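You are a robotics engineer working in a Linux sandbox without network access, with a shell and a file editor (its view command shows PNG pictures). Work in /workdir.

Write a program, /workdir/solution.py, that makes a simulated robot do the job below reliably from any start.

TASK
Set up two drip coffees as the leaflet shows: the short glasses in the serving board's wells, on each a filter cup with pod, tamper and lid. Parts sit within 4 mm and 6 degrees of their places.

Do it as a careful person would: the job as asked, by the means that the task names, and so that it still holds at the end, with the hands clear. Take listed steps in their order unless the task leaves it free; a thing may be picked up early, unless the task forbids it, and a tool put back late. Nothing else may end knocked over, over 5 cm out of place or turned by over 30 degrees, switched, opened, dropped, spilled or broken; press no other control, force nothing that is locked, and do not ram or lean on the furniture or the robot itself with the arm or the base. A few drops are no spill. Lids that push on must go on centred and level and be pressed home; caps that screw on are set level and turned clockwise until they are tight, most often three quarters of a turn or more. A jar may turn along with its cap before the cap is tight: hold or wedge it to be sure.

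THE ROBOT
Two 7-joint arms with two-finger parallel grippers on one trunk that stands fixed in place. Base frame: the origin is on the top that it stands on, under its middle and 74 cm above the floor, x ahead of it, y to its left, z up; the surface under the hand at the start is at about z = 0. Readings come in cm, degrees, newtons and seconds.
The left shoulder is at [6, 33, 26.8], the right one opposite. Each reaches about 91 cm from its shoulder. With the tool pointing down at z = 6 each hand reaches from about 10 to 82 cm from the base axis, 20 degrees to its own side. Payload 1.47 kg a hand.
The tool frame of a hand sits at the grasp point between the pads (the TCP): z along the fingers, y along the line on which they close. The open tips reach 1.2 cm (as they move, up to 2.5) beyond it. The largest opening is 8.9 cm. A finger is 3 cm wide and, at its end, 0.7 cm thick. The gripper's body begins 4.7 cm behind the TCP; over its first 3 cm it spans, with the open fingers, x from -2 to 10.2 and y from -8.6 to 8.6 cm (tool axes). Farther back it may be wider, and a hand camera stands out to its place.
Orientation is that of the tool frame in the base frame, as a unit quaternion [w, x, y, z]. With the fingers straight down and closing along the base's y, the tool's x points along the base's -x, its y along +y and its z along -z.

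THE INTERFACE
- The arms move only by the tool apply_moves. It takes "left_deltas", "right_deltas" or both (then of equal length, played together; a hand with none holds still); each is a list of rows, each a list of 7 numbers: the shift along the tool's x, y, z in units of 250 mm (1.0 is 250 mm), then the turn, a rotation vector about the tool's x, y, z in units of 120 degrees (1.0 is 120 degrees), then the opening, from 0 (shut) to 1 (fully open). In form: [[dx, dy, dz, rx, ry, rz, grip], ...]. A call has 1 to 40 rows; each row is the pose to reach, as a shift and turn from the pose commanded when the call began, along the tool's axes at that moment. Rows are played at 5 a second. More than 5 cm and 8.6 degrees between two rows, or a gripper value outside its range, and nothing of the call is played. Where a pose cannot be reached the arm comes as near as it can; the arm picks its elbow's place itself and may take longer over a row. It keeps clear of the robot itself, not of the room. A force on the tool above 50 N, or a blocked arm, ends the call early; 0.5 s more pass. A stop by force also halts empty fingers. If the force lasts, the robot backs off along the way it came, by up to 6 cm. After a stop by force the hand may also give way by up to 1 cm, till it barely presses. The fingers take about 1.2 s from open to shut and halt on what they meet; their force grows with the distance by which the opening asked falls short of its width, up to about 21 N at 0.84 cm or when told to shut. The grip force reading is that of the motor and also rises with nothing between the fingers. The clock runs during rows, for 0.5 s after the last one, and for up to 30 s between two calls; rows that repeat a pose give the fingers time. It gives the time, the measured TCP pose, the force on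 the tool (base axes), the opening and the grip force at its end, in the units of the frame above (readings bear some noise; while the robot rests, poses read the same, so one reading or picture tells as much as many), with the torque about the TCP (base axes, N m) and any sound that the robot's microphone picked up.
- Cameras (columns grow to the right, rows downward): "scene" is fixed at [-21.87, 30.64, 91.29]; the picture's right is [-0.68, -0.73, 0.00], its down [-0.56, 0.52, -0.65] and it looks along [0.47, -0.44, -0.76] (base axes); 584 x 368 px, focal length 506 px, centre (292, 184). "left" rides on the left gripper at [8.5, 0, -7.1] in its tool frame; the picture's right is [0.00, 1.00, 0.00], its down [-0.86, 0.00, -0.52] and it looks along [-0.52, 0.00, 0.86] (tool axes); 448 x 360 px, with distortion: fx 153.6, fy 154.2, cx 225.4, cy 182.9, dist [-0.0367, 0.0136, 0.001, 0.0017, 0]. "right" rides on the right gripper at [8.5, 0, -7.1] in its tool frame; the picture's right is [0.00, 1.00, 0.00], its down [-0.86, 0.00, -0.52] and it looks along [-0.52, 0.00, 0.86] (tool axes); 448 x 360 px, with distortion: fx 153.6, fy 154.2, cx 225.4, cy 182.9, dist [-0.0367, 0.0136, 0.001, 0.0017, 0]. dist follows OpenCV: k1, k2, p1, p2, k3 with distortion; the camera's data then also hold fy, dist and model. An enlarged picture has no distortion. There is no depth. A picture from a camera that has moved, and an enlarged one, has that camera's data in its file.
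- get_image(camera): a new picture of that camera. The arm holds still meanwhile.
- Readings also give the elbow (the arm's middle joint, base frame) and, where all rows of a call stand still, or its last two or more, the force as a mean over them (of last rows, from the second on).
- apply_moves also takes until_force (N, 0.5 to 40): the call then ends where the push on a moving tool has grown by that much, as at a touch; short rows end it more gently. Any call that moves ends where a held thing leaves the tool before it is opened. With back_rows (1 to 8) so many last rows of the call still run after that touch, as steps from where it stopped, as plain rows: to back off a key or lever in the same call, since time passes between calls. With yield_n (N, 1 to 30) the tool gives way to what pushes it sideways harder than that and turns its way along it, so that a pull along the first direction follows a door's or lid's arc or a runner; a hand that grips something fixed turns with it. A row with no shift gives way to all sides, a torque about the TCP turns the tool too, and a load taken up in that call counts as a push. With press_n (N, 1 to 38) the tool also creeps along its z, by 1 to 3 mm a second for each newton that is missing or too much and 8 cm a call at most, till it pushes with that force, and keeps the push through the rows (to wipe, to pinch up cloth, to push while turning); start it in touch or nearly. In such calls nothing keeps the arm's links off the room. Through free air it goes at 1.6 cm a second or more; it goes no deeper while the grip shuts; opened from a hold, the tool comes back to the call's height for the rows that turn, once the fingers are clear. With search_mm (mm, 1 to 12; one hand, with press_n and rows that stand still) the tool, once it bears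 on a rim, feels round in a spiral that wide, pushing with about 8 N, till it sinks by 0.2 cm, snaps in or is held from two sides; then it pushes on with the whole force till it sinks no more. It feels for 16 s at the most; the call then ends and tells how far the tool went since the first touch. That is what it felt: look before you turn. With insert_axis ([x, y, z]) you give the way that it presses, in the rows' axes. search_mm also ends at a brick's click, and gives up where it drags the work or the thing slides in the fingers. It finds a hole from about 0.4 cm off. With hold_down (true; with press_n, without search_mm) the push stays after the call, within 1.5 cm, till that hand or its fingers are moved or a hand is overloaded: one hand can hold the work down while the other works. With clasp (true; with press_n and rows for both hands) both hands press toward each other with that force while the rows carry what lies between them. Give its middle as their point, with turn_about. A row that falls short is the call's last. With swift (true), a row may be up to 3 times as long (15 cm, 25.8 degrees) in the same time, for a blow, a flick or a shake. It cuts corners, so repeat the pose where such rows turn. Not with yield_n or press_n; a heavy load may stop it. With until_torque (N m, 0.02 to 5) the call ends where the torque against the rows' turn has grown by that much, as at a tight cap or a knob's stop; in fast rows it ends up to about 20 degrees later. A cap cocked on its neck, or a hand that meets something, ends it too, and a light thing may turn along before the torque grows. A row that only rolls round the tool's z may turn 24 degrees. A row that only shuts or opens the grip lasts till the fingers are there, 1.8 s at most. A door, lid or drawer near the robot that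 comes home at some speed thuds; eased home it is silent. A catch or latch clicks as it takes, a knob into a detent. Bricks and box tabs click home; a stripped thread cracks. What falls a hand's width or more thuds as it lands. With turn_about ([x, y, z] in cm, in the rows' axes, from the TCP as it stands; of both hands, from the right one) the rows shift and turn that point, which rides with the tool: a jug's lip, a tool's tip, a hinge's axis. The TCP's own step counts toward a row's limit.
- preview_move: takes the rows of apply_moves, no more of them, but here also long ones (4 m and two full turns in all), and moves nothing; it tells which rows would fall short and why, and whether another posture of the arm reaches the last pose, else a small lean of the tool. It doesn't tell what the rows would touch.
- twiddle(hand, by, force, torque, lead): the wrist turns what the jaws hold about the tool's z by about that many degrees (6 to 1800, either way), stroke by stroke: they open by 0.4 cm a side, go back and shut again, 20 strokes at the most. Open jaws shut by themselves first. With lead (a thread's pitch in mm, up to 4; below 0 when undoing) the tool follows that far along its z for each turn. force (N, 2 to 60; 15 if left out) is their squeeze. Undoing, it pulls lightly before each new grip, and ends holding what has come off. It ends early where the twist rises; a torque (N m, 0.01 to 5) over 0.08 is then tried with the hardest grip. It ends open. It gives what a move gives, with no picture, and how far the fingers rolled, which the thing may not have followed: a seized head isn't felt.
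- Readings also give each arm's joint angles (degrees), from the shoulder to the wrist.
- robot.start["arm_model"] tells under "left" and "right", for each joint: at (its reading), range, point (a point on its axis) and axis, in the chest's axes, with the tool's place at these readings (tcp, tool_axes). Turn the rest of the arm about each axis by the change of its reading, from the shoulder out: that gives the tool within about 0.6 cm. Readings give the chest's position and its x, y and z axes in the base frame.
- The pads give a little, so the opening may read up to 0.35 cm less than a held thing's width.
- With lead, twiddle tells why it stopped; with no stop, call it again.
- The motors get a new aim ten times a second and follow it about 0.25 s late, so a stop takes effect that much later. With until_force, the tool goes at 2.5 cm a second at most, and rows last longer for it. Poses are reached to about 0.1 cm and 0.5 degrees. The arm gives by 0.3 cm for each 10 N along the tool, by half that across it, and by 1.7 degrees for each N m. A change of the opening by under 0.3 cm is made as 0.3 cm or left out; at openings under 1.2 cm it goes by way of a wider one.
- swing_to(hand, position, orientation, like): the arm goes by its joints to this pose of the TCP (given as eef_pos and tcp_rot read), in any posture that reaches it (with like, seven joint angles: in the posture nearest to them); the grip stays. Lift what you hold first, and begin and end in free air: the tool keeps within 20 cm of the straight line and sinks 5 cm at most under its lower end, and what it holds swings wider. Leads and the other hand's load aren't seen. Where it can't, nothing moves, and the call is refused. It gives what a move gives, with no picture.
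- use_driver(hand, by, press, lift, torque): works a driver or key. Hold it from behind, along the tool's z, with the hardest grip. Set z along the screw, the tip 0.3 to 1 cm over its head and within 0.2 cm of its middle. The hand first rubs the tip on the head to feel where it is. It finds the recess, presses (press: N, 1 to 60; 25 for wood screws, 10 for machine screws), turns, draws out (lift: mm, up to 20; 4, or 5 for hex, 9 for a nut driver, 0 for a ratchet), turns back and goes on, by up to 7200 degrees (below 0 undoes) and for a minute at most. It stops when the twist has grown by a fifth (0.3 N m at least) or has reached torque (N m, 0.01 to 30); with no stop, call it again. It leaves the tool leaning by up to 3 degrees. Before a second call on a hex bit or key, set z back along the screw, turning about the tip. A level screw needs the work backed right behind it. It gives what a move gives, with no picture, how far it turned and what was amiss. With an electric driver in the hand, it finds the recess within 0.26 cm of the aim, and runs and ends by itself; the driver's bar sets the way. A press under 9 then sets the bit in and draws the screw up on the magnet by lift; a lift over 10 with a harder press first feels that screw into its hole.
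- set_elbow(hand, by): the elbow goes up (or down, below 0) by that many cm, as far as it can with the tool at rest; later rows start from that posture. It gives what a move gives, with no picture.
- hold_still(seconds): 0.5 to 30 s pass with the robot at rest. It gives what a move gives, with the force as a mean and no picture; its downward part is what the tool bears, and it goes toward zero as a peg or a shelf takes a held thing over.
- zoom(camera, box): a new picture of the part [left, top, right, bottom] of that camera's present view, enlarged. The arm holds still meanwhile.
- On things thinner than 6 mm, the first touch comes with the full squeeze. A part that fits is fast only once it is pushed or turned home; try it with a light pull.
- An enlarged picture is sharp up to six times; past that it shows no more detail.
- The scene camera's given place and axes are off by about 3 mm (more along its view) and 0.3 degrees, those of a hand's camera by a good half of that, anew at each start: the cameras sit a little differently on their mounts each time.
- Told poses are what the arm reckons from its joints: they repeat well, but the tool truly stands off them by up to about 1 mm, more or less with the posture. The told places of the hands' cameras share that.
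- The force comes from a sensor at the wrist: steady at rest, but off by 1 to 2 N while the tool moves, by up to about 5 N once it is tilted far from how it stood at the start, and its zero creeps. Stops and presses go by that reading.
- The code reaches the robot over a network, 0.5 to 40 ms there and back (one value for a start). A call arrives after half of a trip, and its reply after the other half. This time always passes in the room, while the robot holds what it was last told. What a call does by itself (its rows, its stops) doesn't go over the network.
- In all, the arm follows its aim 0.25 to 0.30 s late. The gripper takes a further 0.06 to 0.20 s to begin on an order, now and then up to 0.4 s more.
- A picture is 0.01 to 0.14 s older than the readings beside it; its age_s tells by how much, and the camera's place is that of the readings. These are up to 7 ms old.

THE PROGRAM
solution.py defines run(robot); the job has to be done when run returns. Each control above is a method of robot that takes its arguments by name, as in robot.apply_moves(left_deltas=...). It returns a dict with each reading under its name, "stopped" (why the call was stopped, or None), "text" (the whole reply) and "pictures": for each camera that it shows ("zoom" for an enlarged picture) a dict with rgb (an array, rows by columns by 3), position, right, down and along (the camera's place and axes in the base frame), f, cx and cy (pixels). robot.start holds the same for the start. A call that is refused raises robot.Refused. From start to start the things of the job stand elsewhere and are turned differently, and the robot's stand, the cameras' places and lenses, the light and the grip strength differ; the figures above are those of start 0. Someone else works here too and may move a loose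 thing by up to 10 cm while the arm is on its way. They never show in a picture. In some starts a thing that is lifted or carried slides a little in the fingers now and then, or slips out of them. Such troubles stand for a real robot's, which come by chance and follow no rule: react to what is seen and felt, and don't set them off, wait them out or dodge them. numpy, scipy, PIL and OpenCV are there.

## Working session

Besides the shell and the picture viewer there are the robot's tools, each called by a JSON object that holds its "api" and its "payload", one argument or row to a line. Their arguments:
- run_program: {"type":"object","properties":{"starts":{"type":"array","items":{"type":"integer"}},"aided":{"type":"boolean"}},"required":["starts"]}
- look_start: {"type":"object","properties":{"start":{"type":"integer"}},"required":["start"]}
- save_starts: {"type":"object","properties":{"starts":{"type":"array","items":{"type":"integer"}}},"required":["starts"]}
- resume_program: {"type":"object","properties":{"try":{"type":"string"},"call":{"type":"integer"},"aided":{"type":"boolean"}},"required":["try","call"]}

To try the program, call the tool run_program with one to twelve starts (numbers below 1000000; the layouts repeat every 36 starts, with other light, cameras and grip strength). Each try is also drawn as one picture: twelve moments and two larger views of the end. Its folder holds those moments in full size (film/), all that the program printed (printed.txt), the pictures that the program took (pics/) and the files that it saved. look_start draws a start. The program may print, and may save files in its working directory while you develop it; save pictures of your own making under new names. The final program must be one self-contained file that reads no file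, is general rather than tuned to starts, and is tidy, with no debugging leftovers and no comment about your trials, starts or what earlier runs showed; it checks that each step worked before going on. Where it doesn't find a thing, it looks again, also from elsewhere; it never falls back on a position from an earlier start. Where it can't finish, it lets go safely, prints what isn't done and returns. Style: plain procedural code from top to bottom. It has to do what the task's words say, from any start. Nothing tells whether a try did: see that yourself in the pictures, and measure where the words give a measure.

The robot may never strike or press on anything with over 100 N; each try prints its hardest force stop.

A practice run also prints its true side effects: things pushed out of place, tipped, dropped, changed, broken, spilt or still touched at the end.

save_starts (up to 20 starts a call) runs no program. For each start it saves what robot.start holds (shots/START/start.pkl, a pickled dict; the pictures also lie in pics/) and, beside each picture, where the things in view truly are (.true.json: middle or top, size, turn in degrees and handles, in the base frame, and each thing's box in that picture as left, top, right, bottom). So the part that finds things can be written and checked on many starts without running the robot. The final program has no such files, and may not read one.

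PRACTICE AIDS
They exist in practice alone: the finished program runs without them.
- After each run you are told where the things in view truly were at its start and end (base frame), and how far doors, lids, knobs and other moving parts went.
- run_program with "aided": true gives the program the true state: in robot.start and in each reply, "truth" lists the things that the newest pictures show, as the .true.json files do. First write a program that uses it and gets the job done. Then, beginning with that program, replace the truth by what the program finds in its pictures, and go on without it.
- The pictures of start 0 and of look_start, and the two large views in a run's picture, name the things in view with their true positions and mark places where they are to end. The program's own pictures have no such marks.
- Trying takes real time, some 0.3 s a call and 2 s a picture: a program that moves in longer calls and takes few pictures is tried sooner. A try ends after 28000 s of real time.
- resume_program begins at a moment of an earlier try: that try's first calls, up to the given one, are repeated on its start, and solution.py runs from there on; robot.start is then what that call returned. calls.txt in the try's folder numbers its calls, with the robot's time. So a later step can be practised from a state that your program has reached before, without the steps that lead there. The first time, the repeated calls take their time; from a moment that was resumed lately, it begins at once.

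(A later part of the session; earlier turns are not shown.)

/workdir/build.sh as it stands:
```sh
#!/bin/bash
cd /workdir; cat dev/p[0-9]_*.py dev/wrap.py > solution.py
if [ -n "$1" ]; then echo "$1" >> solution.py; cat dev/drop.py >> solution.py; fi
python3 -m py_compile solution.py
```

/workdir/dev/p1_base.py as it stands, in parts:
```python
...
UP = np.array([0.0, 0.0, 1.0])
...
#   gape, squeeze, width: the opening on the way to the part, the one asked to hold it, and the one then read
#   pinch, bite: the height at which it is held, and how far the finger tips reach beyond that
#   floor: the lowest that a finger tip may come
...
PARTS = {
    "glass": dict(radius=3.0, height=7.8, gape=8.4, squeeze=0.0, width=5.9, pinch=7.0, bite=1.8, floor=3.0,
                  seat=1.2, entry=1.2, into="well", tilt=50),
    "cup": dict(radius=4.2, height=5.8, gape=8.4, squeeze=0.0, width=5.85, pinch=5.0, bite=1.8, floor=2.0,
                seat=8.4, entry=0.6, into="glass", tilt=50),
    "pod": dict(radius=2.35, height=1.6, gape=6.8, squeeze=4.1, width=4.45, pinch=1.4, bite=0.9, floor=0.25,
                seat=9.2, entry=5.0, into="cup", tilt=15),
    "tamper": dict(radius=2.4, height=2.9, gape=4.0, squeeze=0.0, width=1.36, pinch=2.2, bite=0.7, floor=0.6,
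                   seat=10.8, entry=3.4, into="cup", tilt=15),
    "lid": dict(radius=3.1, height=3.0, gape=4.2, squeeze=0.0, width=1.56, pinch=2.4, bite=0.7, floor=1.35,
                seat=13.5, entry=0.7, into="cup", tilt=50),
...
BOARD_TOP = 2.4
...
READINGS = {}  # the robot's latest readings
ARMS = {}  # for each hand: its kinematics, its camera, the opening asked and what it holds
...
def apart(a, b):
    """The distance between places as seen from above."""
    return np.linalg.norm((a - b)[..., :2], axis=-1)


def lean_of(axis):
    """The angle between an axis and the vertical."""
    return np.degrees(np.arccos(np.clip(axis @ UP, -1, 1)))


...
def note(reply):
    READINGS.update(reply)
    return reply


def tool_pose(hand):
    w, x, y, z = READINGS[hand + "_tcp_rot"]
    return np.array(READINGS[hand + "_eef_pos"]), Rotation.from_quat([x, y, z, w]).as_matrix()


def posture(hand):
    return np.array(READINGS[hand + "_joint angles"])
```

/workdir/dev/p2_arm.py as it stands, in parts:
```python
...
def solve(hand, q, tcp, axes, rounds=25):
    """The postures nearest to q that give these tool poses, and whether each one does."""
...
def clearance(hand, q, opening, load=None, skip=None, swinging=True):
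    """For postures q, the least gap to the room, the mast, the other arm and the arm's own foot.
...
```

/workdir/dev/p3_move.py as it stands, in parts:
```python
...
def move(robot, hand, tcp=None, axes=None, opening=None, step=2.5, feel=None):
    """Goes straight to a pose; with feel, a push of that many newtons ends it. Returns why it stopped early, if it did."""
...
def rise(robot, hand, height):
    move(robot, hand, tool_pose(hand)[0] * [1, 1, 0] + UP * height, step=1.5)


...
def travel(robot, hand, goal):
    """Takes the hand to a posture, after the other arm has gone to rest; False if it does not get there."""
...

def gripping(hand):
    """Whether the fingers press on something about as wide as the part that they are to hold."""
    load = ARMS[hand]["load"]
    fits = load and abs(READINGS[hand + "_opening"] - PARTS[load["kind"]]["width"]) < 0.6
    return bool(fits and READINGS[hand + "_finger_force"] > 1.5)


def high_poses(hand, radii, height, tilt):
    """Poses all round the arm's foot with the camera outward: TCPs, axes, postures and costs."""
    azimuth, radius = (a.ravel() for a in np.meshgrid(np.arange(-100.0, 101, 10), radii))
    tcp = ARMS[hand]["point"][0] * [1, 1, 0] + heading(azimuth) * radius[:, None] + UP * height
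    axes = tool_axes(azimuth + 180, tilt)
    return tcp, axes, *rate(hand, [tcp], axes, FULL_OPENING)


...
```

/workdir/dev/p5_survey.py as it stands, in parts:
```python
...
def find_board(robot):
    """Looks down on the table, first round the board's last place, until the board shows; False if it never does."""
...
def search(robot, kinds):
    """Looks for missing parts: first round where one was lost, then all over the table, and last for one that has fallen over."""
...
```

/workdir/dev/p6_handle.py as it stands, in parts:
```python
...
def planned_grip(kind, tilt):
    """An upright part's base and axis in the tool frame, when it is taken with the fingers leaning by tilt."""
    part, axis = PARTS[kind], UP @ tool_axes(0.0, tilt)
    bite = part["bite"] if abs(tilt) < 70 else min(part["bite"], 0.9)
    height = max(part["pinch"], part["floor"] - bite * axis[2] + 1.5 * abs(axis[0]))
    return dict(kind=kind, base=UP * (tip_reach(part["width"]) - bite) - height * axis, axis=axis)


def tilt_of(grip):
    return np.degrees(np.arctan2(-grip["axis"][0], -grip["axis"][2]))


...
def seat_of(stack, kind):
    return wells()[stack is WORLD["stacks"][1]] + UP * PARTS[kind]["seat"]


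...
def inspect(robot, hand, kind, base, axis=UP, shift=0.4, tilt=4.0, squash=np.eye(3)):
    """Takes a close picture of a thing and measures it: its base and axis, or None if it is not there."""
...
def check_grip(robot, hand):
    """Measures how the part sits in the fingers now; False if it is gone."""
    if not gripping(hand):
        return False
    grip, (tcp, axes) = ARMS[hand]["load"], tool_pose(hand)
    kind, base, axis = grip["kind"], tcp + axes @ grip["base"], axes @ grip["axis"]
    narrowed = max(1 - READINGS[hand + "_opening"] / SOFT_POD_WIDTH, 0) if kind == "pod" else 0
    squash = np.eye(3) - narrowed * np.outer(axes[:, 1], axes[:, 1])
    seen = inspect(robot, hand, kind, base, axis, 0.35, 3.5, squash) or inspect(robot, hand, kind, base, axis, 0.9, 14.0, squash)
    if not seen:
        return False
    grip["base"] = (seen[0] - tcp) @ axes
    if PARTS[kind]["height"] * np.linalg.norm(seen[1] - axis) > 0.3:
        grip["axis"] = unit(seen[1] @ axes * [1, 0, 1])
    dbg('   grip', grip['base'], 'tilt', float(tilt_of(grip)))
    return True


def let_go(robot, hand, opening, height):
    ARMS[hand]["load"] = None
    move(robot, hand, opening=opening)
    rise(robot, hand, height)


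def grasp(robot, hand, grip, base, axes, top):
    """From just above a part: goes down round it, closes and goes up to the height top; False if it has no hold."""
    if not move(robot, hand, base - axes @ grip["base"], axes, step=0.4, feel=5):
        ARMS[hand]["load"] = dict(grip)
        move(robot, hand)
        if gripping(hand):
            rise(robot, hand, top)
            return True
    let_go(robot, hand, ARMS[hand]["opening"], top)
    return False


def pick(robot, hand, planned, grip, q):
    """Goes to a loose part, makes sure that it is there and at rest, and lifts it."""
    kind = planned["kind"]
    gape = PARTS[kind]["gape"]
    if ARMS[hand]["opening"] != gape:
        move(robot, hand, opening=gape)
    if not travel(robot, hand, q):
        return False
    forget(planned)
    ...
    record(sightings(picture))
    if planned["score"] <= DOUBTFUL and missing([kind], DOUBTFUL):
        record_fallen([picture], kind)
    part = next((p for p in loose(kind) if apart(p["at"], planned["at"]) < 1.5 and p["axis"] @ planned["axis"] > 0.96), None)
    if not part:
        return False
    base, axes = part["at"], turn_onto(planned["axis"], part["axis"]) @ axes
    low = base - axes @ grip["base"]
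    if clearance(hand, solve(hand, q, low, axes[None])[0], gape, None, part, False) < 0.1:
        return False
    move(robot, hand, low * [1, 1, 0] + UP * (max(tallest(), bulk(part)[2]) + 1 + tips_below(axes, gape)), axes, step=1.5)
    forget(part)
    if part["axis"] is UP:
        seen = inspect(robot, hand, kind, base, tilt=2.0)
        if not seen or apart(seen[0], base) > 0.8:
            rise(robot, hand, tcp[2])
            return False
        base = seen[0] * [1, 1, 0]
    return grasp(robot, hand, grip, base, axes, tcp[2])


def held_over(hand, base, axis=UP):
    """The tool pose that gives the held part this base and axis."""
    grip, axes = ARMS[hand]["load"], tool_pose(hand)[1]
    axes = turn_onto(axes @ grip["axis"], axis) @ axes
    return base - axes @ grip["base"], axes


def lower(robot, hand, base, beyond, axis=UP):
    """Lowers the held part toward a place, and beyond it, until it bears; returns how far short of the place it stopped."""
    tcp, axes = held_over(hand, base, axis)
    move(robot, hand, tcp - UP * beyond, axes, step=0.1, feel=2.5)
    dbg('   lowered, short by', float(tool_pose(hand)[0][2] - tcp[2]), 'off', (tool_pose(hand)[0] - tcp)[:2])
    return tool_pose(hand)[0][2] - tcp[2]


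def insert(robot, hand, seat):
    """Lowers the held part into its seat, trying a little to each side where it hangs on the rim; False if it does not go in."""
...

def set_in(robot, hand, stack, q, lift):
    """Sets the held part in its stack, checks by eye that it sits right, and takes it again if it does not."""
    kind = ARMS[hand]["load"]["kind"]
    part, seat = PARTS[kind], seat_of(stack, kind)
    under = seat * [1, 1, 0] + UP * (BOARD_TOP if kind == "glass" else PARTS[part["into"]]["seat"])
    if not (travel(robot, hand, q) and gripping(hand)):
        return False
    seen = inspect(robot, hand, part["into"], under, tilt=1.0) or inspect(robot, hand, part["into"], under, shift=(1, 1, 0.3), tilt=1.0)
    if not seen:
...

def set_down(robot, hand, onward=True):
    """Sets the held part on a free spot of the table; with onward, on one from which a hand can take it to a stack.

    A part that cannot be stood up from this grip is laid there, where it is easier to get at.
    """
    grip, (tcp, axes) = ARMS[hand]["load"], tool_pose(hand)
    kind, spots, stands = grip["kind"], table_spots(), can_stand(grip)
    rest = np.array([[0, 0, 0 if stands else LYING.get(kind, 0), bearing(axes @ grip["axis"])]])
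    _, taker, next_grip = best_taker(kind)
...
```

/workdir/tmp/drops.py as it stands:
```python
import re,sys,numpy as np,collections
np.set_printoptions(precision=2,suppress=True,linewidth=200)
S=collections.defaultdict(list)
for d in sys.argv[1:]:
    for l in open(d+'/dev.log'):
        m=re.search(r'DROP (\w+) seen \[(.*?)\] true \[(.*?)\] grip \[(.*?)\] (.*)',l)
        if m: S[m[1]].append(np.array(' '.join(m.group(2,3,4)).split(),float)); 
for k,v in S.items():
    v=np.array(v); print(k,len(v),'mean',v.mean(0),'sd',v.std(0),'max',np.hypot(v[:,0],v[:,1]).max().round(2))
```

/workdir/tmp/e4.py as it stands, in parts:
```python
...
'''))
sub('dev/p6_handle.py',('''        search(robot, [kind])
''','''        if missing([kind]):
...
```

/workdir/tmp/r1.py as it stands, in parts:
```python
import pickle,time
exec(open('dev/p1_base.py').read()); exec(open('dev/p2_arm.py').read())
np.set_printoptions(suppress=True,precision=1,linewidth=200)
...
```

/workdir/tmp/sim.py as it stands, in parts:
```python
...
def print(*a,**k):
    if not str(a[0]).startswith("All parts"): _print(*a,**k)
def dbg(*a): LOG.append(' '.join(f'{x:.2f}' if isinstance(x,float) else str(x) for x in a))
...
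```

```bash
cd /workdir; python3 tmp/drops.py runs/020*; for v in A C E F; do echo $v; for d in runs/020*; do grep -h "DROP $v" $d/dev.log | sed -E 's/.*seen \[([^]]*)\].*/\1/' | awk '{printf "%5.2f ", $2}'; echo; done; done
```

```text
A 55 mean [-0.   -0.02 -0.01 -0.01 -0.02 -0.08  2.65] sd [0.06 0.21 0.07 0.21 0.08 0.13 0.11] max 0.92
C 55 mean [ 0.03 -0.05  0.01 -0.05  0.   -0.09  2.65] sd [0.07 0.2  0.09 0.21 0.06 0.13 0.12] max 0.89
E 55 mean [ 0.03 -0.    0.04 -0.01 -0.   -0.08  2.86] sd [0.09 0.19 0.1  0.19 0.07 0.13 0.1 ] max 0.8
F 54 mean [ 0.01 -0.05  0.   -0.06 -0.   -0.09  2.87] sd [0.09 0.21 0.09 0.21 0.06 0.13 0.11] max 0.72
A
 0.05  0.06  0.05  0.02 -0.00  0.06 -0.04 -0.01 -0.89  0.04  0.08 -0.49  0.04 -0.02  0.06 
-0.02  0.05  0.04 -0.03  0.61 -0.11  0.05 -0.06 -0.09 -0.03 -0.03  0.01  0.34  0.01 -0.00 -0.16  0.02  0.01 -0.08 -0.01 
-0.01 -0.03 -0.10 -0.04 -0.04  0.01 -0.02 -0.56  0.01 -0.02  0.05 -0.02 -0.08 -0.05 -0.03 -0.05 -0.06 -0.00 -0.10  0.63 
C
 0.00  0.01 -0.07  0.02  0.00 -0.02 -0.01 -0.09 -0.81 -0.14 -0.77 -0.04 -0.00 -0.13 -0.10 
-0.02  0.00  0.00 -0.00  0.04 -0.08  0.04 -0.03 -0.00 -0.02 -0.03 -0.07  0.04  0.05  0.55  0.02 -0.03 -0.05 -0.01 -0.03 
 0.06 -0.10 -0.05 -0.24  0.04 -0.04  0.25 -0.11 -0.00 -0.01  0.18  0.00  0.07 -0.65 -0.02 -0.30 -0.03 -0.08 -0.00  0.03 
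E
 0.01 -0.02  0.03  0.01  0.02  0.53 -0.03 -0.07  0.21  0.00 -0.01 -0.18 -0.03 -0.05  0.03 
-0.02 -0.08 -0.04 -0.04 -0.63  0.01 -0.10 -0.06 -0.01  0.05  0.00  0.07  0.01  0.03 -0.06 -0.01  0.05 -0.08  0.05  0.07 
-0.05  0.45 -0.64  0.02 -0.05  0.64  0.02 -0.10  0.18  0.01 -0.07 -0.03 -0.08  0.06  0.02 -0.24  0.08  0.00 -0.04  0.02 
F
-0.03 -0.01  0.07 -0.03  0.44  0.01  0.02  0.04 -0.52 -0.25 -0.01  0.03 -0.01 -0.00 
-0.72 -0.56 -0.01  0.02 -0.02 -0.13 -0.09 -0.00 -0.03 -0.08 -0.02 -0.02 -0.05 -0.00 -0.07 -0.06  0.04 -0.06  0.02 -0.66 
-0.53  0.08  0.00  0.01 -0.04  0.05  0.50 -0.02  0.05 -0.04 -0.01 -0.01  0.07  0.10  0.05 -0.04  0.01 -0.02 -0.02 -0.10 
```

```bash
cd /workdir && tail -12 runs/020_start0/dev.log | cut -c1-200
```

```text
[ 655.3]   see pod check_grip pic 155 moved [ 0.1  -0.07  0.03] lean 0.41 match 0.67 err [0.14, 0.0, 0.28]t0
[ 655.3]    grip [-0.01  0.12  2.8 ] tilt 0.00
    #621 apply r [19.46, -9.02, 7.58] q[58, -22, 3, 167, 2, 35, -2] F[0.3, 1.1, 0.1] op6.24 0.1N  
    #622 apply r [19.47, -9.02, 8.06] q[58, -23, 3, 167, 2, 36, -2] F[0.2, 1.2, -0.1] op6.83 0.0N  
[ 658.0]   see pod _run pic 156 moved [ 0.03 -0.    0.3 ] lean 0.62 match 0.71 err [0.18, 0.0, 0.3]t0
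[ 658.0] DROP E seen [0.01 0.03] true [0. 0.] grip [-0.01  0.12  2.8 ] [6.24]
    #624 apply r [19.51, -9.01, 5.0] q[58, -16, 3, 168, 2, 28, -2] F[0.4, 1.3, -0.1] op6.83 0.0N  
    #625 apply r [19.43, -9.15, 3.03] q[58, -11, 3, 168, 2, 22, -2] F[0.2, 1.1, 0.1] op6.8 0.1N  
    #626 apply r [19.51, -9.08, 3.06] q[58, -10, 3, 168, 2, 22, -2] F[0.4, 1.0, 0.3] op4.44 7.0N  
    #627 apply r [19.44, -9.12, 5.03] q[58, -16, 3, 168, 2, 28, -2] F[0.4, 1.0, -0.1] op4.44 7.3N  
    #628 apply r [19.51, -9.03, 7.5] q[58, -22, 3, 167, 2, 35, -2] F[0.3, 1.2, -0.2] op4.56 0.4N  
[ 664.7] real time 693.41 cpu 25.78
```

```bash
cd /workdir && grep -h -B3 -A3 'left the tool' runs/01[3458]*/dev.log | cut -c1-170 | head -80; python3 - <<'EOF'
import glob,re
# dips of grip force while holding
for f in sorted(glob.glob('runs/01[2-9]*/dev.log')+glob.glob('runs/02*/dev.log')):
    L=[m for m in (re.search(r'#(\d+) (\w+) (\w) .* op([\d.]+) ([\d.]+)N (.*)',l) for l in open(f)) if m]
    for a,b,c in zip(L,L[1:],L[2:]):
        if a[3]==b[3]==c[3] and float(a[5])>5 and float(b[5])<0.6*float(a[5]) and abs(float(a[4])-float(b[4]))<0.45 and not f.startswith(('runs/019','runs/016','runs/017')) and not (f.startswith('runs/020') and float(b[4])>4.7): print(f,a.group(1,2,4,5),b.group(1,2,4,5,6),c.group(1,2,4,5))
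EOF
```

```text
[ 197.8]   see tamper pick pic 61 moved [-0.02 -0.01 -0.01] lean 1.40 match 0.68 err [0.16, -0.22, -0.06]t0
    #171 apply l [35.75, -5.73, 4.0] q[51, 21, 1, 124, -1, 35, 1] F[0.4, -0.1, -0.1] op4.0 0.1N  
    #172 apply l [35.75, -5.73, 3.99] q[51, 21, 1, 124, -1, 35, 1] F[0.4, -0.1, -0.3] op1.37 28.1N  
    #173 apply l [35.67, -5.66, 8.83] q[51, 15, 2, 124, -1, 42, 1] F[0.4, 0.0, -0.4] op0.0 23.0N stopped in row 5 (left hand): the held thing left the tool; the commanded
[ 202.2] LOST {'kind': 'tamper', 'base': array([2.69422296e-16, 0.00000000e+00, 3.99617822e+00]), 'axis': array([-1.2246468e-16,  0.0000000e+00, -1.0000000e+00])} [35.67 
[ 202.2]    TRUTH scene [('tamper', [35.6, -5.3, 1.5], 0)]
[ 202.2]    TRUTH left [('tamper', [35.6, -5.3, 1.5], 0)]
--
    #214 apply r [85.06, -8.26, 9.72] q[18, 64, 0, 54, -4, 28, 6] F[-0.1, 0.1, -0.5] op1.37 27.6N  
[ 253.3]   see tamper check_grip pic 74 moved [ 0.07 -0.23  0.21] lean 0.65 match 0.55 err [0.02, -0.23, 0.3]t0
[ 253.3]    grip [-1.13  0.25  3.44] tilt -35.00
    #216 swing r [81.96, -2.49, 9.42] q[21, 61, 1, 60, 4, 25, -9] F[-0.6, 0.4, -3.9] op0.0 23.0N stopped (right hand): the held thing left the tool; the commanded pose is
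[ 255.2] SWINGFAIL right [21. 61.  1. 60.  4. 25. -9.] [ 38.  55.   7.  68.  31.  35. -64.] [2.97 2.81]
[ 255.2] LOST {'kind': 'tamper', 'base': array([-1.13486832,  0.24531768,  3.43647613]), 'axis': array([ 0.57357644,  0.        , -0.81915204])} [81.96 -2.49  9.42]
[ 255.2]    TRUTH scene [('tamper', [85.0, -8.1, 1.5], 0)]
--
[ 138.1]   see cup pick pic 51 moved [-0.01  0.03 -0.1 ] lean 0.20 match 0.77 err [-0.01, 0.1, -0.1]t0
    #121 apply l [8.19, -7.64, 5.32] q[82, 7, 5, 142, -1, 31, 13] F[0.3, 0.3, 0.3] op8.4 0.1N  
    #122 apply l [8.19, -7.64, 5.35] q[82, 7, 5, 142, -1, 31, 13] F[0.3, 0.7, 1.5] op5.85 27.6N  
    #123 apply l [8.25, -7.69, 12.5] q[81, -3, 6, 139, 1, 44, 11] F[0.5, -0.4, -0.1] op1.51 1.6N stopped in row 5 (left hand): the held thing left the tool; the commanded
[ 144.3] LOST cup [ 8.25 -7.69 12.5 ] False
[ 144.3]    TRUTH scene [('cup', [6.8, -7.0, 2.9], 0)]
[ 144.3]    TRUTH left [('cup', [6.8, -7.0, 2.9], 0)]
--
[ 319.8]   see tamper pick pic 133 moved [0.03 0.12 0.41] lean 1.36 match 0.66 err [0.05, -0.09, 0.36]t0
    #291 apply r [24.54, 19.77, 4.03] q[68, 31, 2, 107, -2, 42, 4] F[0.4, -0.1, -0.8] op3.96 0.1N  
    #292 apply r [24.53, 19.75, 3.99] q[68, 31, 2, 107, -2, 41, 4] F[0.3, 0.2, -0.7] op1.36 28.0N  
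    #293 apply r [24.52, 19.68, 9.91] q[68, 25, 3, 106, -2, 49, 4] F[0.3, 0.1, -0.8] op0.0 19.9N stopped in row 4 (right hand): the held thing left the tool; the commande
[ 324.6] LOST tamper [24.52 19.68  9.91] False
[ 324.6]    TRUTH scene [('tamper', [24.5, 20.3, 1.5], 0)]
[ 324.6]    TRUTH right [('tamper', [24.5, 20.3, 1.5], 0)]
--
[  84.2]   see glass pick pic 40 moved [ 0.03 -0.02  0.04] lean 0.32 match 0.47 err [-0.04, 0.16, 0.04]t0
    #77 apply r [38.17, 16.8, 7.26] q[55, 34, 2, 96, -2, 50, -2] F[0.2, 0.0, 0.0] op8.4 0.1N  
    #78 apply r [38.17, 16.8, 7.29] q[55, 34, 2, 96, -1, 50, -2] F[0.0, -0.1, 0.2] op5.88 27.0N  
    #79 apply r [38.15, 16.79, 16.65] q[55, 27, 3, 91, -1, 62, -2] F[0.0, -0.2, -0.1] op4.08 1.3N stopped in row 7 (right hand): the held thing left the tool; the command
[  90.4] LOST glass [38.15 16.79 16.65] False
[  90.4]    TRUTH scene [('glass', [36.3, 8.4, 2.8], 86), ('lid', [45.5, 5.4, 1.5], 0)]
[  90.4]    TRUTH right [('glass', [36.3, 8.4, 2.8], 86), ('lid', [45.5, 5.4, 1.5], 0)]
--
    #293 apply r [47.51, -8.76, 10.31] q[31, 12, -1, 124, 0, 44, -7] F[-0.1, -0.5, -0.4] op1.59 21.0N  
[ 364.2]   see lid check_grip pic 105 moved [-0.11  0.03  0.25] lean 2.55 match 0.54 err [-0.06, 0.04, 0.16]t0
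[ 364.2]    grip [-0.07 -0.09  3.95] tilt 0.00
    #295 swing r [41.35, -12.38, 19.34] q[30, -9, 0, 133, 0, 56, -7] F[0.5, -0.4, 0.1] op0.0 15.3N stopped (right hand): the held thing left the tool; the commanded pose 
[ 366.0] SWINGFAIL right [ 30.  -9.  -0. 133.   0.  56.  -7.] [ 45. -36.  -0. 151.  -0.  65.  -0.] [3.69 3.77]
[ 366.0] LOST lid [ 41.35 -12.38  19.34] False
[ 366.0]    TRUTH scene [('glass', [32.2, -6.8, 5.1], 0), ('pod', [32.0, -6.9, 10.0], 0), ('cup', [32.2, -6.9, 11.3], 0), ('tamper', [32.4, -6.8, 12.3], 0), ('lid', [40.4
--
[ 170.0]   see pod pick pic 53 moved [ 0.27 -0.12  0.2 ] lean 0.59 match 0.72 err [0.04, 0.07, 0.2]t0
    #139 apply l [32.83, 19.31, 2.83] q[28, -5, -1, 163, 0, 22, -3] F[-0.1, 0.1, 0.1] op6.76 0.0N  
    #140 apply l [32.81, 19.34, 2.87] q[28, -5, -1, 163, 0, 22, -3] F[-0.2, 0.3, 1.2] op4.45 8.6N  
    #141 apply l [32.75, 19.36, 8.73] q[28, -18, -1, 162, 0, 36, -3] F[-0.2, 0.1, -0.2] op4.08 0.1N stopped in row 4 (left hand): the held thing left the tool; the comman
[ 174.9] LOST pod [32.75 19.36  8.73] False
[ 174.9]    TRUTH scene [('pod', [32.7, 19.4, 0.8], 0)]
[ 174.9]    TRUTH left [('pod', [32.7, 19.4, 0.8], 0)]
runs/018_start51/dev.log ('140', 'apply', '4.45', '8.6') ('141', 'apply', '4.08', '0.1', 'stopped in row 4 (left hand): the held thing left the tool; the commanded pose is now the  ') ('145', 'apply', '6.8', '0.1')
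runs/020_start0/dev.log ('180', 'apply', '4.44', '7.4') ('181', 'apply', '4.56', '0.0', ' ') ('182', 'apply', '4.44', '7.3')
runs/020_start55/dev.log ('646', 'apply', '4.45', '8.7') ('647', 'apply', '4.52', '0.9', ' ') ('648', 'apply', '4.45', '8.3')
```

```bash
cd /workdir && cat tmp/ed.py && python3 - <<'EOF'
import re
p='dev/p6_handle.py'; s=open(p).read()
a=s.index('def set_in('); b=s.index('def set_down(')
s=s[:a]+'''def look_into_stack(robot, hand, kind, seat, view):
    """From the viewing pose, measures a part that has been set in: its base and axis, or None if it is not there."""
    move(robot, hand, *view)
    return inspect(robot, hand, kind, seat) or inspect(robot, hand, kind, seat + UP * 0.5, shift=0.8, tilt=12.0)


def centre(robot, hand, stack, grip, axes, view, seen, goal, leeway):
    """Shifts a part within its seat until it is seen to be level and near the goal; returns how it was last seen."""
    kind, top = grip["kind"], view[0][2]
    part = PARTS[kind]
    for slack in (0.0, 0.03, 0.06, 0.09):
        if not seen or max(apart(seen[0], goal) - leeway, lean_of(seen[1]) - 4) < slack:
            break
        base = seen[0] + (seen[1] - UP) * part["pinch"]
        low = base - axes @ grip["base"]
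        if not room_at(hand, low, axes, part["release"], stack):
            break
        dbg('NUDGE', kind, (seen[0] - goal)[:2], 'leeway', float(leeway), 'lean', float(lean_of(seen[1])))
        move(robot, hand, low * [1, 1, 0] + UP * top, axes, part["release"])
        if grasp(robot, hand, grip, base, axes, top):
            rise(robot, hand, tool_pose(hand)[0][2] + 0.3)
            if check_grip(robot, hand):
                move(robot, hand, *held_over(hand, goal * [1, 1, 0] + UP * (max(base[2], goal[2]) + 0.3)))
                lower(robot, hand, goal, 0.4)
            let_go(robot, hand, part["release"], top)
        seen = look_into_stack(robot, hand, kind, goal, view)
    return seen


def set_in(robot, hand, stack, q, lift):
    """Sets the held part in its stack and sees to it that it sits right; False if it has not gone in."""
    kind = ARMS[hand]["load"]["kind"]
    part, seat = PARTS[kind], seat_of(stack, kind)
    under = seat * [1, 1, 0] + UP * (BOARD_TOP if kind == "glass" else PARTS[part["into"]]["seat"])
    if not (travel(robot, hand, q) and gripping(robot, hand)):
        return False
    holder = inspect(robot, hand, part["into"], under, tilt=1.0) or inspect(robot, hand, part["into"], under, shift=(1, 1, 0.3), tilt=1.0)
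    if not holder:
        ARMS[hand]["shunned"].append(q)
        find_board(robot)
        return False
    view, seat = tool_pose(hand), seat + holder[0] - under - stack["offset"]
    goal = seat + stack["offset"] / 2  # midway between the well's axis and that of the holder
    move(robot, hand, *held_over(hand, goal + UP * lift))
    top = tool_pose(hand)[0][2]
    if not insert(robot, hand, goal) and gripping(robot, hand):
        rise(robot, hand, top)
        return False
    grip, axes = ARMS[hand]["load"], tool_pose(hand)[1]
    let_go(robot, hand, part["release"], top)
    seen = look_into_stack(robot, hand, kind, goal, view)
    if kind != "pod":
        seen = centre(robot, hand, stack, grip, axes, view, seen, goal, 0.16)
    if not seen:
        return False
    offset = (seen[0] - seat) * [1, 1, 0]
    if kind in ("glass", "cup"):
        stack["offset"] = offset
    if kind == "pod":  # it lies out of the fingers' reach, so the cup is shifted to bring both near the well's axis
        span, cup_grip = offset - stack["offset"], planned_grip("cup", tilt_of(grip))
        cup_grip["base"][1] = grip["base"][1]
        cup_goal = holder[0] - stack["offset"] - span / 2
        cup = centre(robot, hand, stack, cup_grip, axes, view, holder, cup_goal, 0.26 - min(np.linalg.norm(span), 0.34) / 2)
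        if cup:
            stack["offset"] = (cup[0] - seat) * [1, 1, 0]
            offset = stack["offset"] + span
    dbg('PLACED', kind, 'rel', offset - stack['offset'], 'abs', offset[:2], 'lean', float(lean_of(seen[1])))
    if np.linalg.norm(offset) > 0.4 or lean_of(seen[1]) > 6:
        print(f"Not done well: a {kind} sits {np.linalg.norm(offset):.1f} cm off its place and leans by {lean_of(seen[1]):.0f} degrees.")
    stack["parts"].append(kind)
    return True


'''+s[b:]
a=s.index('def grasp('); b=s.index('def pick(')
s=s[:a]+'''def room_at(hand, tcp, axes, opening, skip):
    """Whether the empty hand can go straight on to this pose nearby without touching anything but the part or stack to skip."""
    return clearance(hand, solve(hand, posture(hand), tcp, axes[None])[0], opening, None, skip, False)[0] > 0.1


def grasp(robot, hand, grip, base, axes, top):
    """From just above a part, goes down round it and closes; with no hold, goes back up to the height top and returns False."""
    if not move(robot, hand, base - axes @ grip["base"], axes, step=0.4, feel=5):
        ARMS[hand]["load"] = dict(grip)
        move(robot, hand)
        if gripping(robot, hand):
            return True
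    let_go(robot, hand, ARMS[hand]["opening"], top)
    return False


'''+s[b:]
s=s.replace('''    if clearance(hand, solve(hand, q, low, axes[None])[0], gape, None, part, False) < 0.1:
''','''    if not room_at(hand, low, axes, gape, part):
''')
s=s.replace('''    return grasp(robot, hand, grip, base, axes, tcp[2])
''','''    if not grasp(robot, hand, grip, base, axes, tcp[2]):
        return False
    rise(robot, hand, tcp[2])
    return True
''')
s=s.replace('gripping(hand)','gripping(robot, hand)')
open(p,'w').write(s)
p='dev/p3_move.py'; s=open(p).read()
a=s.index('def gripping('); b=s.index('def high_poses(')
s=s[:a]+'''def gripping(robot, hand):
    """Whether the fingers press on something about as wide as the part that they are to hold."""
    load = ARMS[hand]["load"]
    if load and READINGS[hand + "_finger_force"] < 1.5:  # a part that only slides lets the force sink for a moment
        note(robot.hold_still(seconds=0.5))
    fits = load and abs(READINGS[hand + "_opening"] - PARTS[load["kind"]]["width"]) < 0.6
    return bool(fits and READINGS[hand + "_finger_force"] >= 1.5)


'''+s[b:]
s=s.replace('gripping(hand)','gripping(robot, hand)')
open(p,'w').write(s)
p='dev/p1_base.py'; s=open(p).read()
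for a,b in (('width=5.9,','7.7'),('width=5.85,','7.65'),('width=4.45,','6.25'),('width=1.36,','2.05'),('width=1.56,','3.35')):
    s=s.replace(a,f'{a} release={b},')
s=s.replace("#   pinch, bite","#   release: the opening with which it is let go in a stack\n#   pinch, bite")
open(p,'w').write(s)
EOF
grep -n 'gripping\|grasp' dev/drop.py tmp/sim.py; cat tmp/sum.py tmp/ev.sh; ./build.sh
```

```text
def sub(path,*pairs):
    s=open(path).read()
    for a,b in pairs:
        assert s.count(a)==1,(path,a,s.count(a))
        s=s.replace(a,b)
    open(path,'w').write(s)
def between(path,a,b,new):
    s=open(path).read(); i=s.index(a); j=s.index(b,i) if b else len(s)
    open(path,'w').write(s[:i]+new+s[j:])
import sys,re,numpy as np
for d in sys.argv[1:]:
    L=[l for l in open(d+'/dev.log')]
    ev=[l for l in L if not l.startswith('    #')]
    c=lambda k:sum(k in l for l in ev)
    placed=[l for l in ev if 'PLACED' in l]
    ab=[np.hypot(*map(float,re.search(r'abs \[(.*?)\]',l)[1].split())) for l in placed]
    le=[float(l.split('lean')[1]) for l in placed]
    short=[float(re.search(r'short by (\S+)',l)[1]) for l in ev if 'short by' in l]
    F=max(np.linalg.norm(eval(re.search(r' F(\[.*?\])',l)[1])) for l in L if l.startswith('    #'))
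    print(d[5:],'choose',c('choose'),'placed',len(placed),'relay',c('RELAY'),'lost',c('LOST'),'noroute',c('NOROUTE'),'swingfail',c('SWINGFAIL'),'left',sum('left the tool' in l for l in L),'exc',c('EXC'),'maxabs %.2f maxlean %.1f short %.2f..%.2f F %.0f'%(max(ab,default=0),max(le,default=0),min(short,default=0),max(short,default=0),F),ev[-1].split(']')[1].strip())
#!/bin/bash
# short event list of runs
for r in "$@"; do echo "== $r"; grep -v '^    #' $r/dev.log | grep 'DROP\|TRUTH scene\|FALLEN\|RELAY\|END\|EXC\|NOROUTE\|choose.* inf\|BOARD\|REFUSED' | cut -c1-${W:-150}; done
```

{"api": "run_program", "payload": {
  "starts": [62,63,64,65,66,67,68,69,70,71,55,58],
  "aided": true
}}

```text
start 62: the program ran to its end; ended at 376 s after 282 calls; force stops 0; side effects: none; picture: runs/021_start62/film.png
truly, at the start (base frame, cm): serving board middle [33.7, -3.8, 1.2], turned 102.0 degrees; short glass middle [36.5, 33.2, 3.9], turned 98.0 degrees; filter cup middle [28.2, 18.5, 2.9], turned -33.0 degrees; coffee pod middle [43.4, 17.4, 0.8], turned 106.0 degrees; filter lid middle [44.4, 5.1, 1.5], turned 94.0 degrees; short glass middle [18.6, -25.6, 3.9], turned 152.0 degrees; filter cup middle [37.2, -24.7, 2.9], turned -36.0 degrees; coffee pod middle [47.4, -12.7, 0.8], turned 103.0 degrees; coffee tamper middle [53.3, -22.8, 1.5], turned 151.0 degrees; filter lid middle [17.4, -3.6, 1.5], turned 54.0 degrees; coffee leaflet middle [61.8, 7.2, 13.3], turned -81.0 degrees
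truly, at the end (base frame, cm): serving board middle [33.7, -3.8, 1.2], turned 102.0 degrees; short glass middle [32.4, 2.3, 5.1], turned 46.0 degrees; filter cup middle [35.0, -9.8, 11.3], turned -64.0 degrees; filter lid middle [35.0, -9.7, 15.1], turned 79.0 degrees; short glass middle [35.0, -9.8, 5.1], turned 159.0 degrees; filter cup middle [32.4, 2.3, 11.3], turned 1.0 degrees; filter lid middle [32.4, 2.3, 15.1], turned 39.0 degrees
All parts of both coffees are set in.

start 63: the program ran to its end; ended at 354 s after 279 calls; force stops 0; side effects: none; picture: runs/021_start63/film.png
truly, at the start (base frame, cm): serving board middle [35.3, -23.1, 1.2], turned -65.0 degrees; short glass middle [29.3, -37.3, 3.9], turned -145.0 degrees; filter cup middle [12.5, -6.7, 2.9], turned 124.0 degrees; coffee pod middle [15.1, 6.9, 0.8], turned 98.0 degrees; coffee tamper middle [30.5, -5.1, 1.5], turned -66.0 degrees; filter lid middle [50.1, -39.1, 1.5], turned -161.0 degrees; short glass middle [47.4, -14.1, 3.9], turned -42.0 degrees; filter cup middle [29.7, -54.7, 2.9], turned 116.0 degrees; coffee pod middle [40.2, -49.9, 0.8], turned 90.0 degrees; coffee tamper middle [65.4, -28.6, 1.5], turned 72.0 degrees; filter lid middle [60.9, -50.1, 1.5], turned 49.0 degrees; coffee leaflet middle [59.7, 2.1, 13.3], turned -56.0 degrees
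truly, at the end (base frame, cm): serving board middle [35.3, -23.1, 1.2], turned -65.0 degrees; short glass middle [37.9, -28.8, 5.1], turned -130.0 degrees; filter cup middle [38.0, -28.8, 11.3], turned -154.0 degrees; filter lid middle [32.8, -17.5, 15.1], turned -123.0 degrees; short glass middle [32.7, -17.4, 5.1], turned -35.0 degrees; filter cup middle [32.9, -17.5, 11.3], turned -169.0 degrees; filter lid middle [38.0, -28.7, 15.1], turned 70.0 degrees
All parts of both coffees are set in.

start 64: the program ran to its end; ended at 352 s after 276 calls; force stops 0; side effects: none; picture: runs/021_start64/film.png
truly, at the start (base frame, cm): serving board middle [28.6, -13.9, 1.2], turned -81.0 degrees; short glass middle [13.7, -5.9, 3.9], turned 130.0 degrees; filter cup middle [36.3, 18.1, 2.9], turned -8.0 degrees; coffee pod middle [32.7, 8.2, 0.8], turned 6.0 degrees; coffee tamper middle [21.9, 3.6, 1.5], turned -107.0 degrees; filter lid middle [41.1, -3.9, 1.5], turned -134.0 degrees; short glass middle [21.4, -36.0, 3.9], turned -94.0 degrees; filter cup middle [6.3, -44.9, 2.9], turned -5.0 degrees; coffee pod middle [46.7, -30.8, 0.8], turned 61.0 degrees; coffee tamper middle [16.9, -21.4, 1.5], turned -12.0 degrees; filter lid middle [43.2, -20.7, 1.5], turned -11.0 degrees; coffee leaflet middle [62.5, -9.6, 13.3], turned -82.0 degrees
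truly, at the end (base frame, cm): serving board middle [28.6, -13.9, 1.2], turned -81.0 degrees; short glass middle [27.5, -7.7, 5.1], turned 145.0 degrees; filter cup middle [29.7, -20.0, 11.3], turned -38.0 degrees; filter lid middle [29.7, -19.9, 15.1], turned -156.0 degrees; short glass middle [29.7, -20.0, 5.1], turned -53.0 degrees; filter cup middle [27.7, -7.8, 11.3], turned 123.0 degrees; filter lid middle [27.6, -7.8, 15.1], turned -18.0 degrees
All parts of both coffees are set in.

start 65: the program ran to its end; ended at 389 s after 305 calls; force stops 0; side effects: none; picture: runs/021_start65/film.png
truly, at the start (base frame, cm): serving board middle [53.2, -3.8, 1.2], turned -180.0 degrees; short glass middle [66.6, -22.6, 3.9], turned 105.0 degrees; filter cup middle [79.8, 7.0, 2.9], turned 139.0 degrees; coffee pod middle [49.2, 13.3, 0.8], turned -139.0 degrees; coffee tamper middle [57.5, -20.1, 1.5], turned -148.0 degrees; filter lid middle [72.1, -6.8, 1.5], turned -85.0 degrees; short glass middle [67.6, 7.4, 3.9], turned 172.0 degrees; filter cup middle [20.2, 0.2, 2.9], turned 20.0 degrees; coffee pod middle [19.3, -10.9, 0.8], turned -119.0 degrees; coffee tamper middle [30.2, 0.4, 1.5], turned -174.0 degrees; filter lid middle [38.8, -15.8, 1.5], turned 50.0 degrees; coffee leaflet middle [56.0, -39.8, 13.3], turned 166.0 degrees
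truly, at the end (base frame, cm): serving board middle [53.2, -3.8, 1.2], turned -180.0 degrees; short glass middle [47.0, -3.8, 5.1], turned 137.0 degrees; filter cup middle [47.1, -3.7, 11.3], turned 116.0 degrees; filter lid middle [47.1, -3.7, 15.1], turned -70.0 degrees; short glass middle [59.4, -3.6, 5.1], turned 157.0 degrees; filter cup middle [59.4, -3.7, 11.3], turned -19.0 degrees; filter lid middle [59.5, -3.6, 15.1], turned 65.0 degrees; coffee leaflet middle [56.0, -39.8, 13.3], turned 166.0 degrees
All parts of both coffees are set in.

start 66: the program ran to its end; ended at 376 s after 288 calls; force stops 0; side effects: none; picture: runs/021_start66/film.png
truly, at the start (base frame, cm): serving board middle [46.2, -14.8, 1.2], turned -73.0 degrees; short glass middle [28.4, -2.2, 3.9], turned -27.0 degrees; filter cup middle [13.0, -5.3, 2.9], turned -71.0 degrees; coffee pod middle [32.1, 16.0, 0.8], turned 176.0 degrees; coffee tamper middle [47.2, 5.3, 1.5], turned 2.0 degrees; filter lid middle [23.2, 19.5, 1.5], turned 172.0 degrees; short glass middle [67.3, -22.2, 3.9], turned -66.0 degrees; filter cup middle [82.1, -24.7, 2.9], turned -157.0 degrees; coffee pod middle [66.6, -5.8, 0.8], turned -179.0 degrees; coffee tamper middle [81.0, -7.1, 1.5], turned -55.0 degrees; filter lid middle [65.2, 6.3, 1.5], turned 168.0 degrees; coffee leaflet middle [58.7, 28.4, 13.3], turned -3.0 degrees
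truly, at the end (base frame, cm): serving board middle [46.2, -14.8, 1.2], turned -73.0 degrees; short glass middle [47.9, -20.7, 5.1], turned -21.0 degrees; filter cup middle [48.0, -20.7, 11.3], turned -71.0 degrees; filter lid middle [48.0, -20.7, 15.1], turned 112.0 degrees; short glass middle [44.4, -8.9, 5.1], turned -44.0 degrees; filter cup middle [44.3, -9.0, 11.3], turned -119.0 degrees; filter lid middle [44.3, -9.0, 15.1], turned 146.0 degrees; coffee leaflet middle [58.7, 28.4, 13.3], turned -3.0 degrees
All parts of both coffees are set in.

start 67: the program ran to its end; ended at 151 s after 137 calls; force stops 0; side effects: none; picture: runs/021_start67/film.png
truly, at the start (base frame, cm): serving board middle [60.9, 14.2, 1.2], turned -160.0 degrees; short glass middle [79.1, 0.8, 3.9], turned -128.0 degrees; filter cup middle [64.2, 43.3, 2.9], turned 134.0 degrees; coffee pod middle [57.2, 31.3, 0.8], turned 94.0 degrees; coffee tamper middle [90.8, 17.1, 1.5], turned -176.0 degrees; filter lid middle [62.7, -0.4, 1.5], turned -93.0 degrees; short glass middle [39.1, 11.9, 3.9], turned -136.0 degrees; filter cup middle [26.9, 15.2, 2.9], turned -169.0 degrees; coffee pod middle [42.1, 37.8, 0.8], turned 76.0 degrees; coffee tamper middle [28.2, -5.6, 1.5], turned 4.0 degrees; filter lid middle [48.8, 27.4, 1.5], turned -165.0 degrees; coffee leaflet middle [67.4, -19.3, 13.3], turned -171.0 degrees
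truly, at the end (base frame, cm): serving board middle [60.9, 14.2, 1.2], turned -160.0 degrees; short glass middle [72.7, 7.1, 2.8], turned -148.0 degrees; filter cup middle [64.2, 43.3, 2.9], turned 134.0 degrees; coffee pod middle [57.2, 31.3, 0.8], turned 94.0 degrees; coffee tamper middle [90.8, 17.1, 1.5], turned -176.0 degrees; filter lid middle [62.7, -0.4, 1.5], turned -93.0 degrees; short glass middle [55.1, 12.2, 5.1], turned -119.0 degrees; filter cup middle [26.9, 15.2, 2.9], turned -169.0 degrees; coffee pod middle [42.1, 37.8, 0.8], turned 76.0 degrees; coffee tamper middle [28.2, -5.6, 1.5], turned 4.0 degrees; filter lid middle [48.8, 27.4, 1.5], turned -165.0 degrees
Not set in: 1 x glass, 2 x cup, 2 x pod, 2 x tamper, 2 x lid

start 68: the program ran to its end; ended at 360 s after 291 calls; force stops 0; side effects: none; picture: runs/021_start68/film.png
truly, at the start (base frame, cm): serving board middle [32.3, -12.2, 1.2], turned -90.0 degrees; short glass middle [40.6, 10.8, 3.9], turned 17.0 degrees; filter cup middle [21.3, 12.6, 2.9], turned -123.0 degrees; coffee pod middle [14.0, -22.3, 0.8], turned 17.0 degrees; coffee tamper middle [15.5, -3.2, 1.5], turned -165.0 degrees; filter lid middle [45.0, 1.5, 1.5], turned 66.0 degrees; short glass middle [32.5, -31.7, 3.9], turned -123.0 degrees; filter cup middle [18.7, -48.7, 2.9], turned -141.0 degrees; coffee pod middle [38.6, -42.1, 0.8], turned 19.0 degrees; coffee tamper middle [30.3, -53.3, 1.5], turned -172.0 degrees; filter lid middle [45.4, -9.3, 1.5], turned -85.0 degrees; coffee leaflet middle [63.4, -29.2, 13.3], turned -83.0 degrees
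truly, at the end (base frame, cm): serving board middle [32.3, -12.2, 1.2], turned -90.0 degrees; short glass middle [32.3, -6.1, 5.1], turned 9.0 degrees; filter cup middle [32.2, -6.0, 11.3], turned -153.0 degrees; filter lid middle [32.2, -18.5, 15.1], turned 43.0 degrees; short glass middle [32.2, -18.4, 5.1], turned -93.0 degrees; filter cup middle [32.2, -18.4, 11.3], turned 107.0 degrees; filter lid middle [32.3, -6.0, 15.1], turned -85.0 degrees
All parts of both coffees are set in.

start 69: the program ran to its end; ended at 396 s after 306 calls; force stops 0; side effects: none; picture: runs/021_start69/film.png
truly, at the start (base frame, cm): serving board middle [31.2, -23.1, 1.2], turned 109.0 degrees; short glass middle [19.3, -29.8, 3.9], turned -22.0 degrees; filter cup middle [38.3, 5.8, 2.9], turned -94.0 degrees; coffee pod middle [50.3, -30.4, 0.8], turned -160.0 degrees; coffee tamper middle [15.4, -16.5, 1.5], turned 59.0 degrees; filter lid middle [24.5, -4.6, 1.5], turned -87.0 degrees; short glass middle [32.3, -44.9, 3.9], turned -87.0 degrees; filter cup middle [54.9, -52.0, 2.9], turned 29.0 degrees; coffee pod middle [5.9, -50.5, 0.8], turned -90.0 degrees; coffee tamper middle [18.8, -44.2, 1.5], turned -150.0 degrees; filter lid middle [45.1, -15.8, 1.5], turned 100.0 degrees; coffee leaflet middle [63.3, -17.4, 13.3], turned -78.0 degrees
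truly, at the end (base frame, cm): serving board middle [31.2, -23.1, 1.2], turned 109.0 degrees; short glass middle [33.1, -29.0, 5.1], turned -29.0 degrees; filter cup middle [33.2, -29.0, 11.3], turned -123.0 degrees; filter lid middle [29.4, -17.2, 15.1], turned -110.0 degrees; short glass middle [29.2, -17.3, 5.1], turned -36.0 degrees; filter cup middle [29.4, -17.2, 11.3], turned 102.0 degrees; filter lid middle [33.1, -29.1, 15.1], turned 85.0 degrees
All parts of both coffees are set in.

start 70: the program ran to its end; ended at 355 s after 295 calls; force stops 0; side effects: none; picture: runs/021_start70/film.png
truly, at the start (base frame, cm): serving board middle [28.2, -15.2, 1.2], turned -54.0 degrees; short glass middle [9.8, 1.3, 3.9], turned -68.0 degrees; filter cup middle [17.2, 14.2, 2.9], turned -91.0 degrees; coffee pod middle [19.3, 4.8, 0.8], turned -35.0 degrees; coffee tamper middle [41.8, 12.4, 1.5], turned 23.0 degrees; filter lid middle [46.8, 0.9, 1.5], turned 88.0 degrees; short glass middle [52.1, -33.6, 3.9], turned 43.0 degrees; filter cup middle [21.7, -38.9, 2.9], turned 8.0 degrees; coffee pod middle [41.8, -39.3, 0.8], turned -80.0 degrees; coffee tamper middle [48.4, -12.7, 1.5], turned -29.0 degrees; filter lid middle [33.3, -35.3, 1.5], turned 88.0 degrees; coffee leaflet middle [67.6, -15.3, 13.3], turned -77.0 degrees
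truly, at the end (base frame, cm): serving board middle [28.2, -15.2, 1.2], turned -54.0 degrees; short glass middle [31.9, -20.2, 5.1], turned -60.0 degrees; filter cup middle [24.4, -10.2, 11.3], turned -151.0 degrees; filter lid middle [24.5, -10.2, 15.1], turned 58.0 degrees; short glass middle [24.4, -10.2, 5.1], turned 94.0 degrees; filter cup middle [31.9, -20.2, 11.3], turned 23.0 degrees; filter lid middle [31.9, -20.2, 15.1], turned 125.0 degrees
All parts of both coffees are set in.

start 71: the program ran to its end; ended at 362 s after 288 calls; force stops 0; side effects: none; picture: runs/021_start71/film.png
truly, at the start (base frame, cm): serving board middle [33.3, -22.5, 1.2], turned -64.0 degrees; short glass middle [18.6, 4.8, 3.9], turned 37.0 degrees; filter cup middle [3.1, -20.7, 2.9], turned 12.0 degrees; coffee pod middle [21.7, -34.2, 0.8], turned 58.0 degrees; coffee tamper middle [31.8, 2.1, 1.5], turned -123.0 degrees; filter lid middle [43.0, -11.2, 1.5], turned -72.0 degrees; short glass middle [39.8, -42.1, 3.9], turned -112.0 degrees; filter cup middle [40.3, -55.5, 2.9], turned -90.0 degrees; coffee pod middle [50.2, -50.2, 0.8], turned 17.0 degrees; coffee tamper middle [53.9, -37.7, 1.5], turned -52.0 degrees; filter lid middle [48.9, -19.3, 1.5], turned 28.0 degrees; coffee leaflet middle [63.0, -6.7, 13.3], turned -61.0 degrees
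truly, at the end (base frame, cm): serving board middle [33.3, -22.5, 1.2], turned -64.0 degrees; short glass middle [30.5, -17.0, 5.1], turned 37.0 degrees; filter cup middle [30.5, -17.0, 11.3], turned -70.0 degrees; filter lid middle [30.5, -17.1, 15.1], turned -87.0 degrees; short glass middle [36.2, -28.1, 5.1], turned -91.0 degrees; filter cup middle [36.1, -28.2, 11.3], turned -52.0 degrees; filter lid middle [36.0, -28.2, 15.1], turned 13.0 degrees
All parts of both coffees are set in.

start 55: the program ran to its end; ended at 353 s after 279 calls; force stops 0; side effects: none; picture: runs/021_start55/film.png
truly, at the start (base frame, cm): serving board middle [45.2, 19.8, 1.2], turned -75.0 degrees; short glass middle [82.3, 5.5, 3.9], turned -84.0 degrees; filter cup middle [68.6, 33.9, 2.9], turned 89.0 degrees; coffee pod middle [61.2, 5.4, 0.8], turned -120.0 degrees; coffee tamper middle [86.1, -7.8, 1.5], turned 141.0 degrees; filter lid middle [63.1, -4.8, 1.5], turned 18.0 degrees; short glass middle [31.6, 5.7, 3.9], turned 70.0 degrees; filter cup middle [17.1, 8.8, 2.9], turned -115.0 degrees; coffee pod middle [25.7, -4.1, 0.8], turned -180.0 degrees; coffee tamper middle [35.6, -5.5, 1.5], turned -111.0 degrees; filter lid middle [51.1, -8.8, 1.5], turned -167.0 degrees; coffee leaflet middle [70.6, -27.3, 13.3], turned -173.0 degrees
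truly, at the end (base frame, cm): serving board middle [45.2, 19.8, 1.2], turned -75.0 degrees; short glass middle [43.6, 25.8, 5.1], turned 165.0 degrees; filter cup middle [46.8, 14.0, 11.3], turned 66.0 degrees; filter lid middle [43.7, 25.9, 15.1], turned 40.0 degrees; short glass middle [46.8, 13.9, 5.1], turned 93.0 degrees; filter cup middle [43.6, 26.0, 11.3], turned -63.0 degrees; filter lid middle [46.8, 14.0, 15.1], turned -145.0 degrees
All parts of both coffees are set in.

start 58: the program ran to its end; ended at 345 s after 283 calls; force stops 0; side effects: none; picture: runs/021_start58/film.png
truly, at the start (base frame, cm): serving board middle [45.4, 22.9, 1.2], turned -149.0 degrees; short glass middle [47.6, 50.4, 3.9], turned -162.0 degrees; filter cup middle [80.1, 46.4, 2.9], turned 53.0 degrees; coffee pod middle [71.1, 23.1, 0.8], turned -23.0 degrees; coffee tamper middle [59.1, 34.6, 1.5], turned 163.0 degrees; filter lid middle [52.5, 10.3, 1.5], turned -9.0 degrees; short glass middle [17.8, 20.1, 3.9], turned 97.0 degrees; filter cup middle [5.4, 18.1, 2.9], turned -144.0 degrees; coffee pod middle [36.1, 4.7, 0.8], turned -84.0 degrees; coffee tamper middle [26.8, 11.2, 1.5], turned -108.0 degrees; filter lid middle [33.8, 41.0, 1.5], turned -44.0 degrees; coffee leaflet middle [65.9, -3.4, 13.3], turned -155.0 degrees
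truly, at the end (base frame, cm): serving board middle [45.5, 22.9, 1.2], turned -149.0 degrees; short glass middle [40.2, 19.6, 5.1], turned 154.0 degrees; filter cup middle [40.2, 19.5, 11.3], turned 24.0 degrees; filter lid middle [50.8, 25.9, 15.1], turned -1.0 degrees; short glass middle [50.9, 26.0, 5.1], turned 134.0 degrees; filter cup middle [50.8, 25.9, 11.3], turned -107.0 degrees; filter lid middle [40.2, 19.6, 15.1], turned -82.0 degrees
All parts of both coffees are set in.
```

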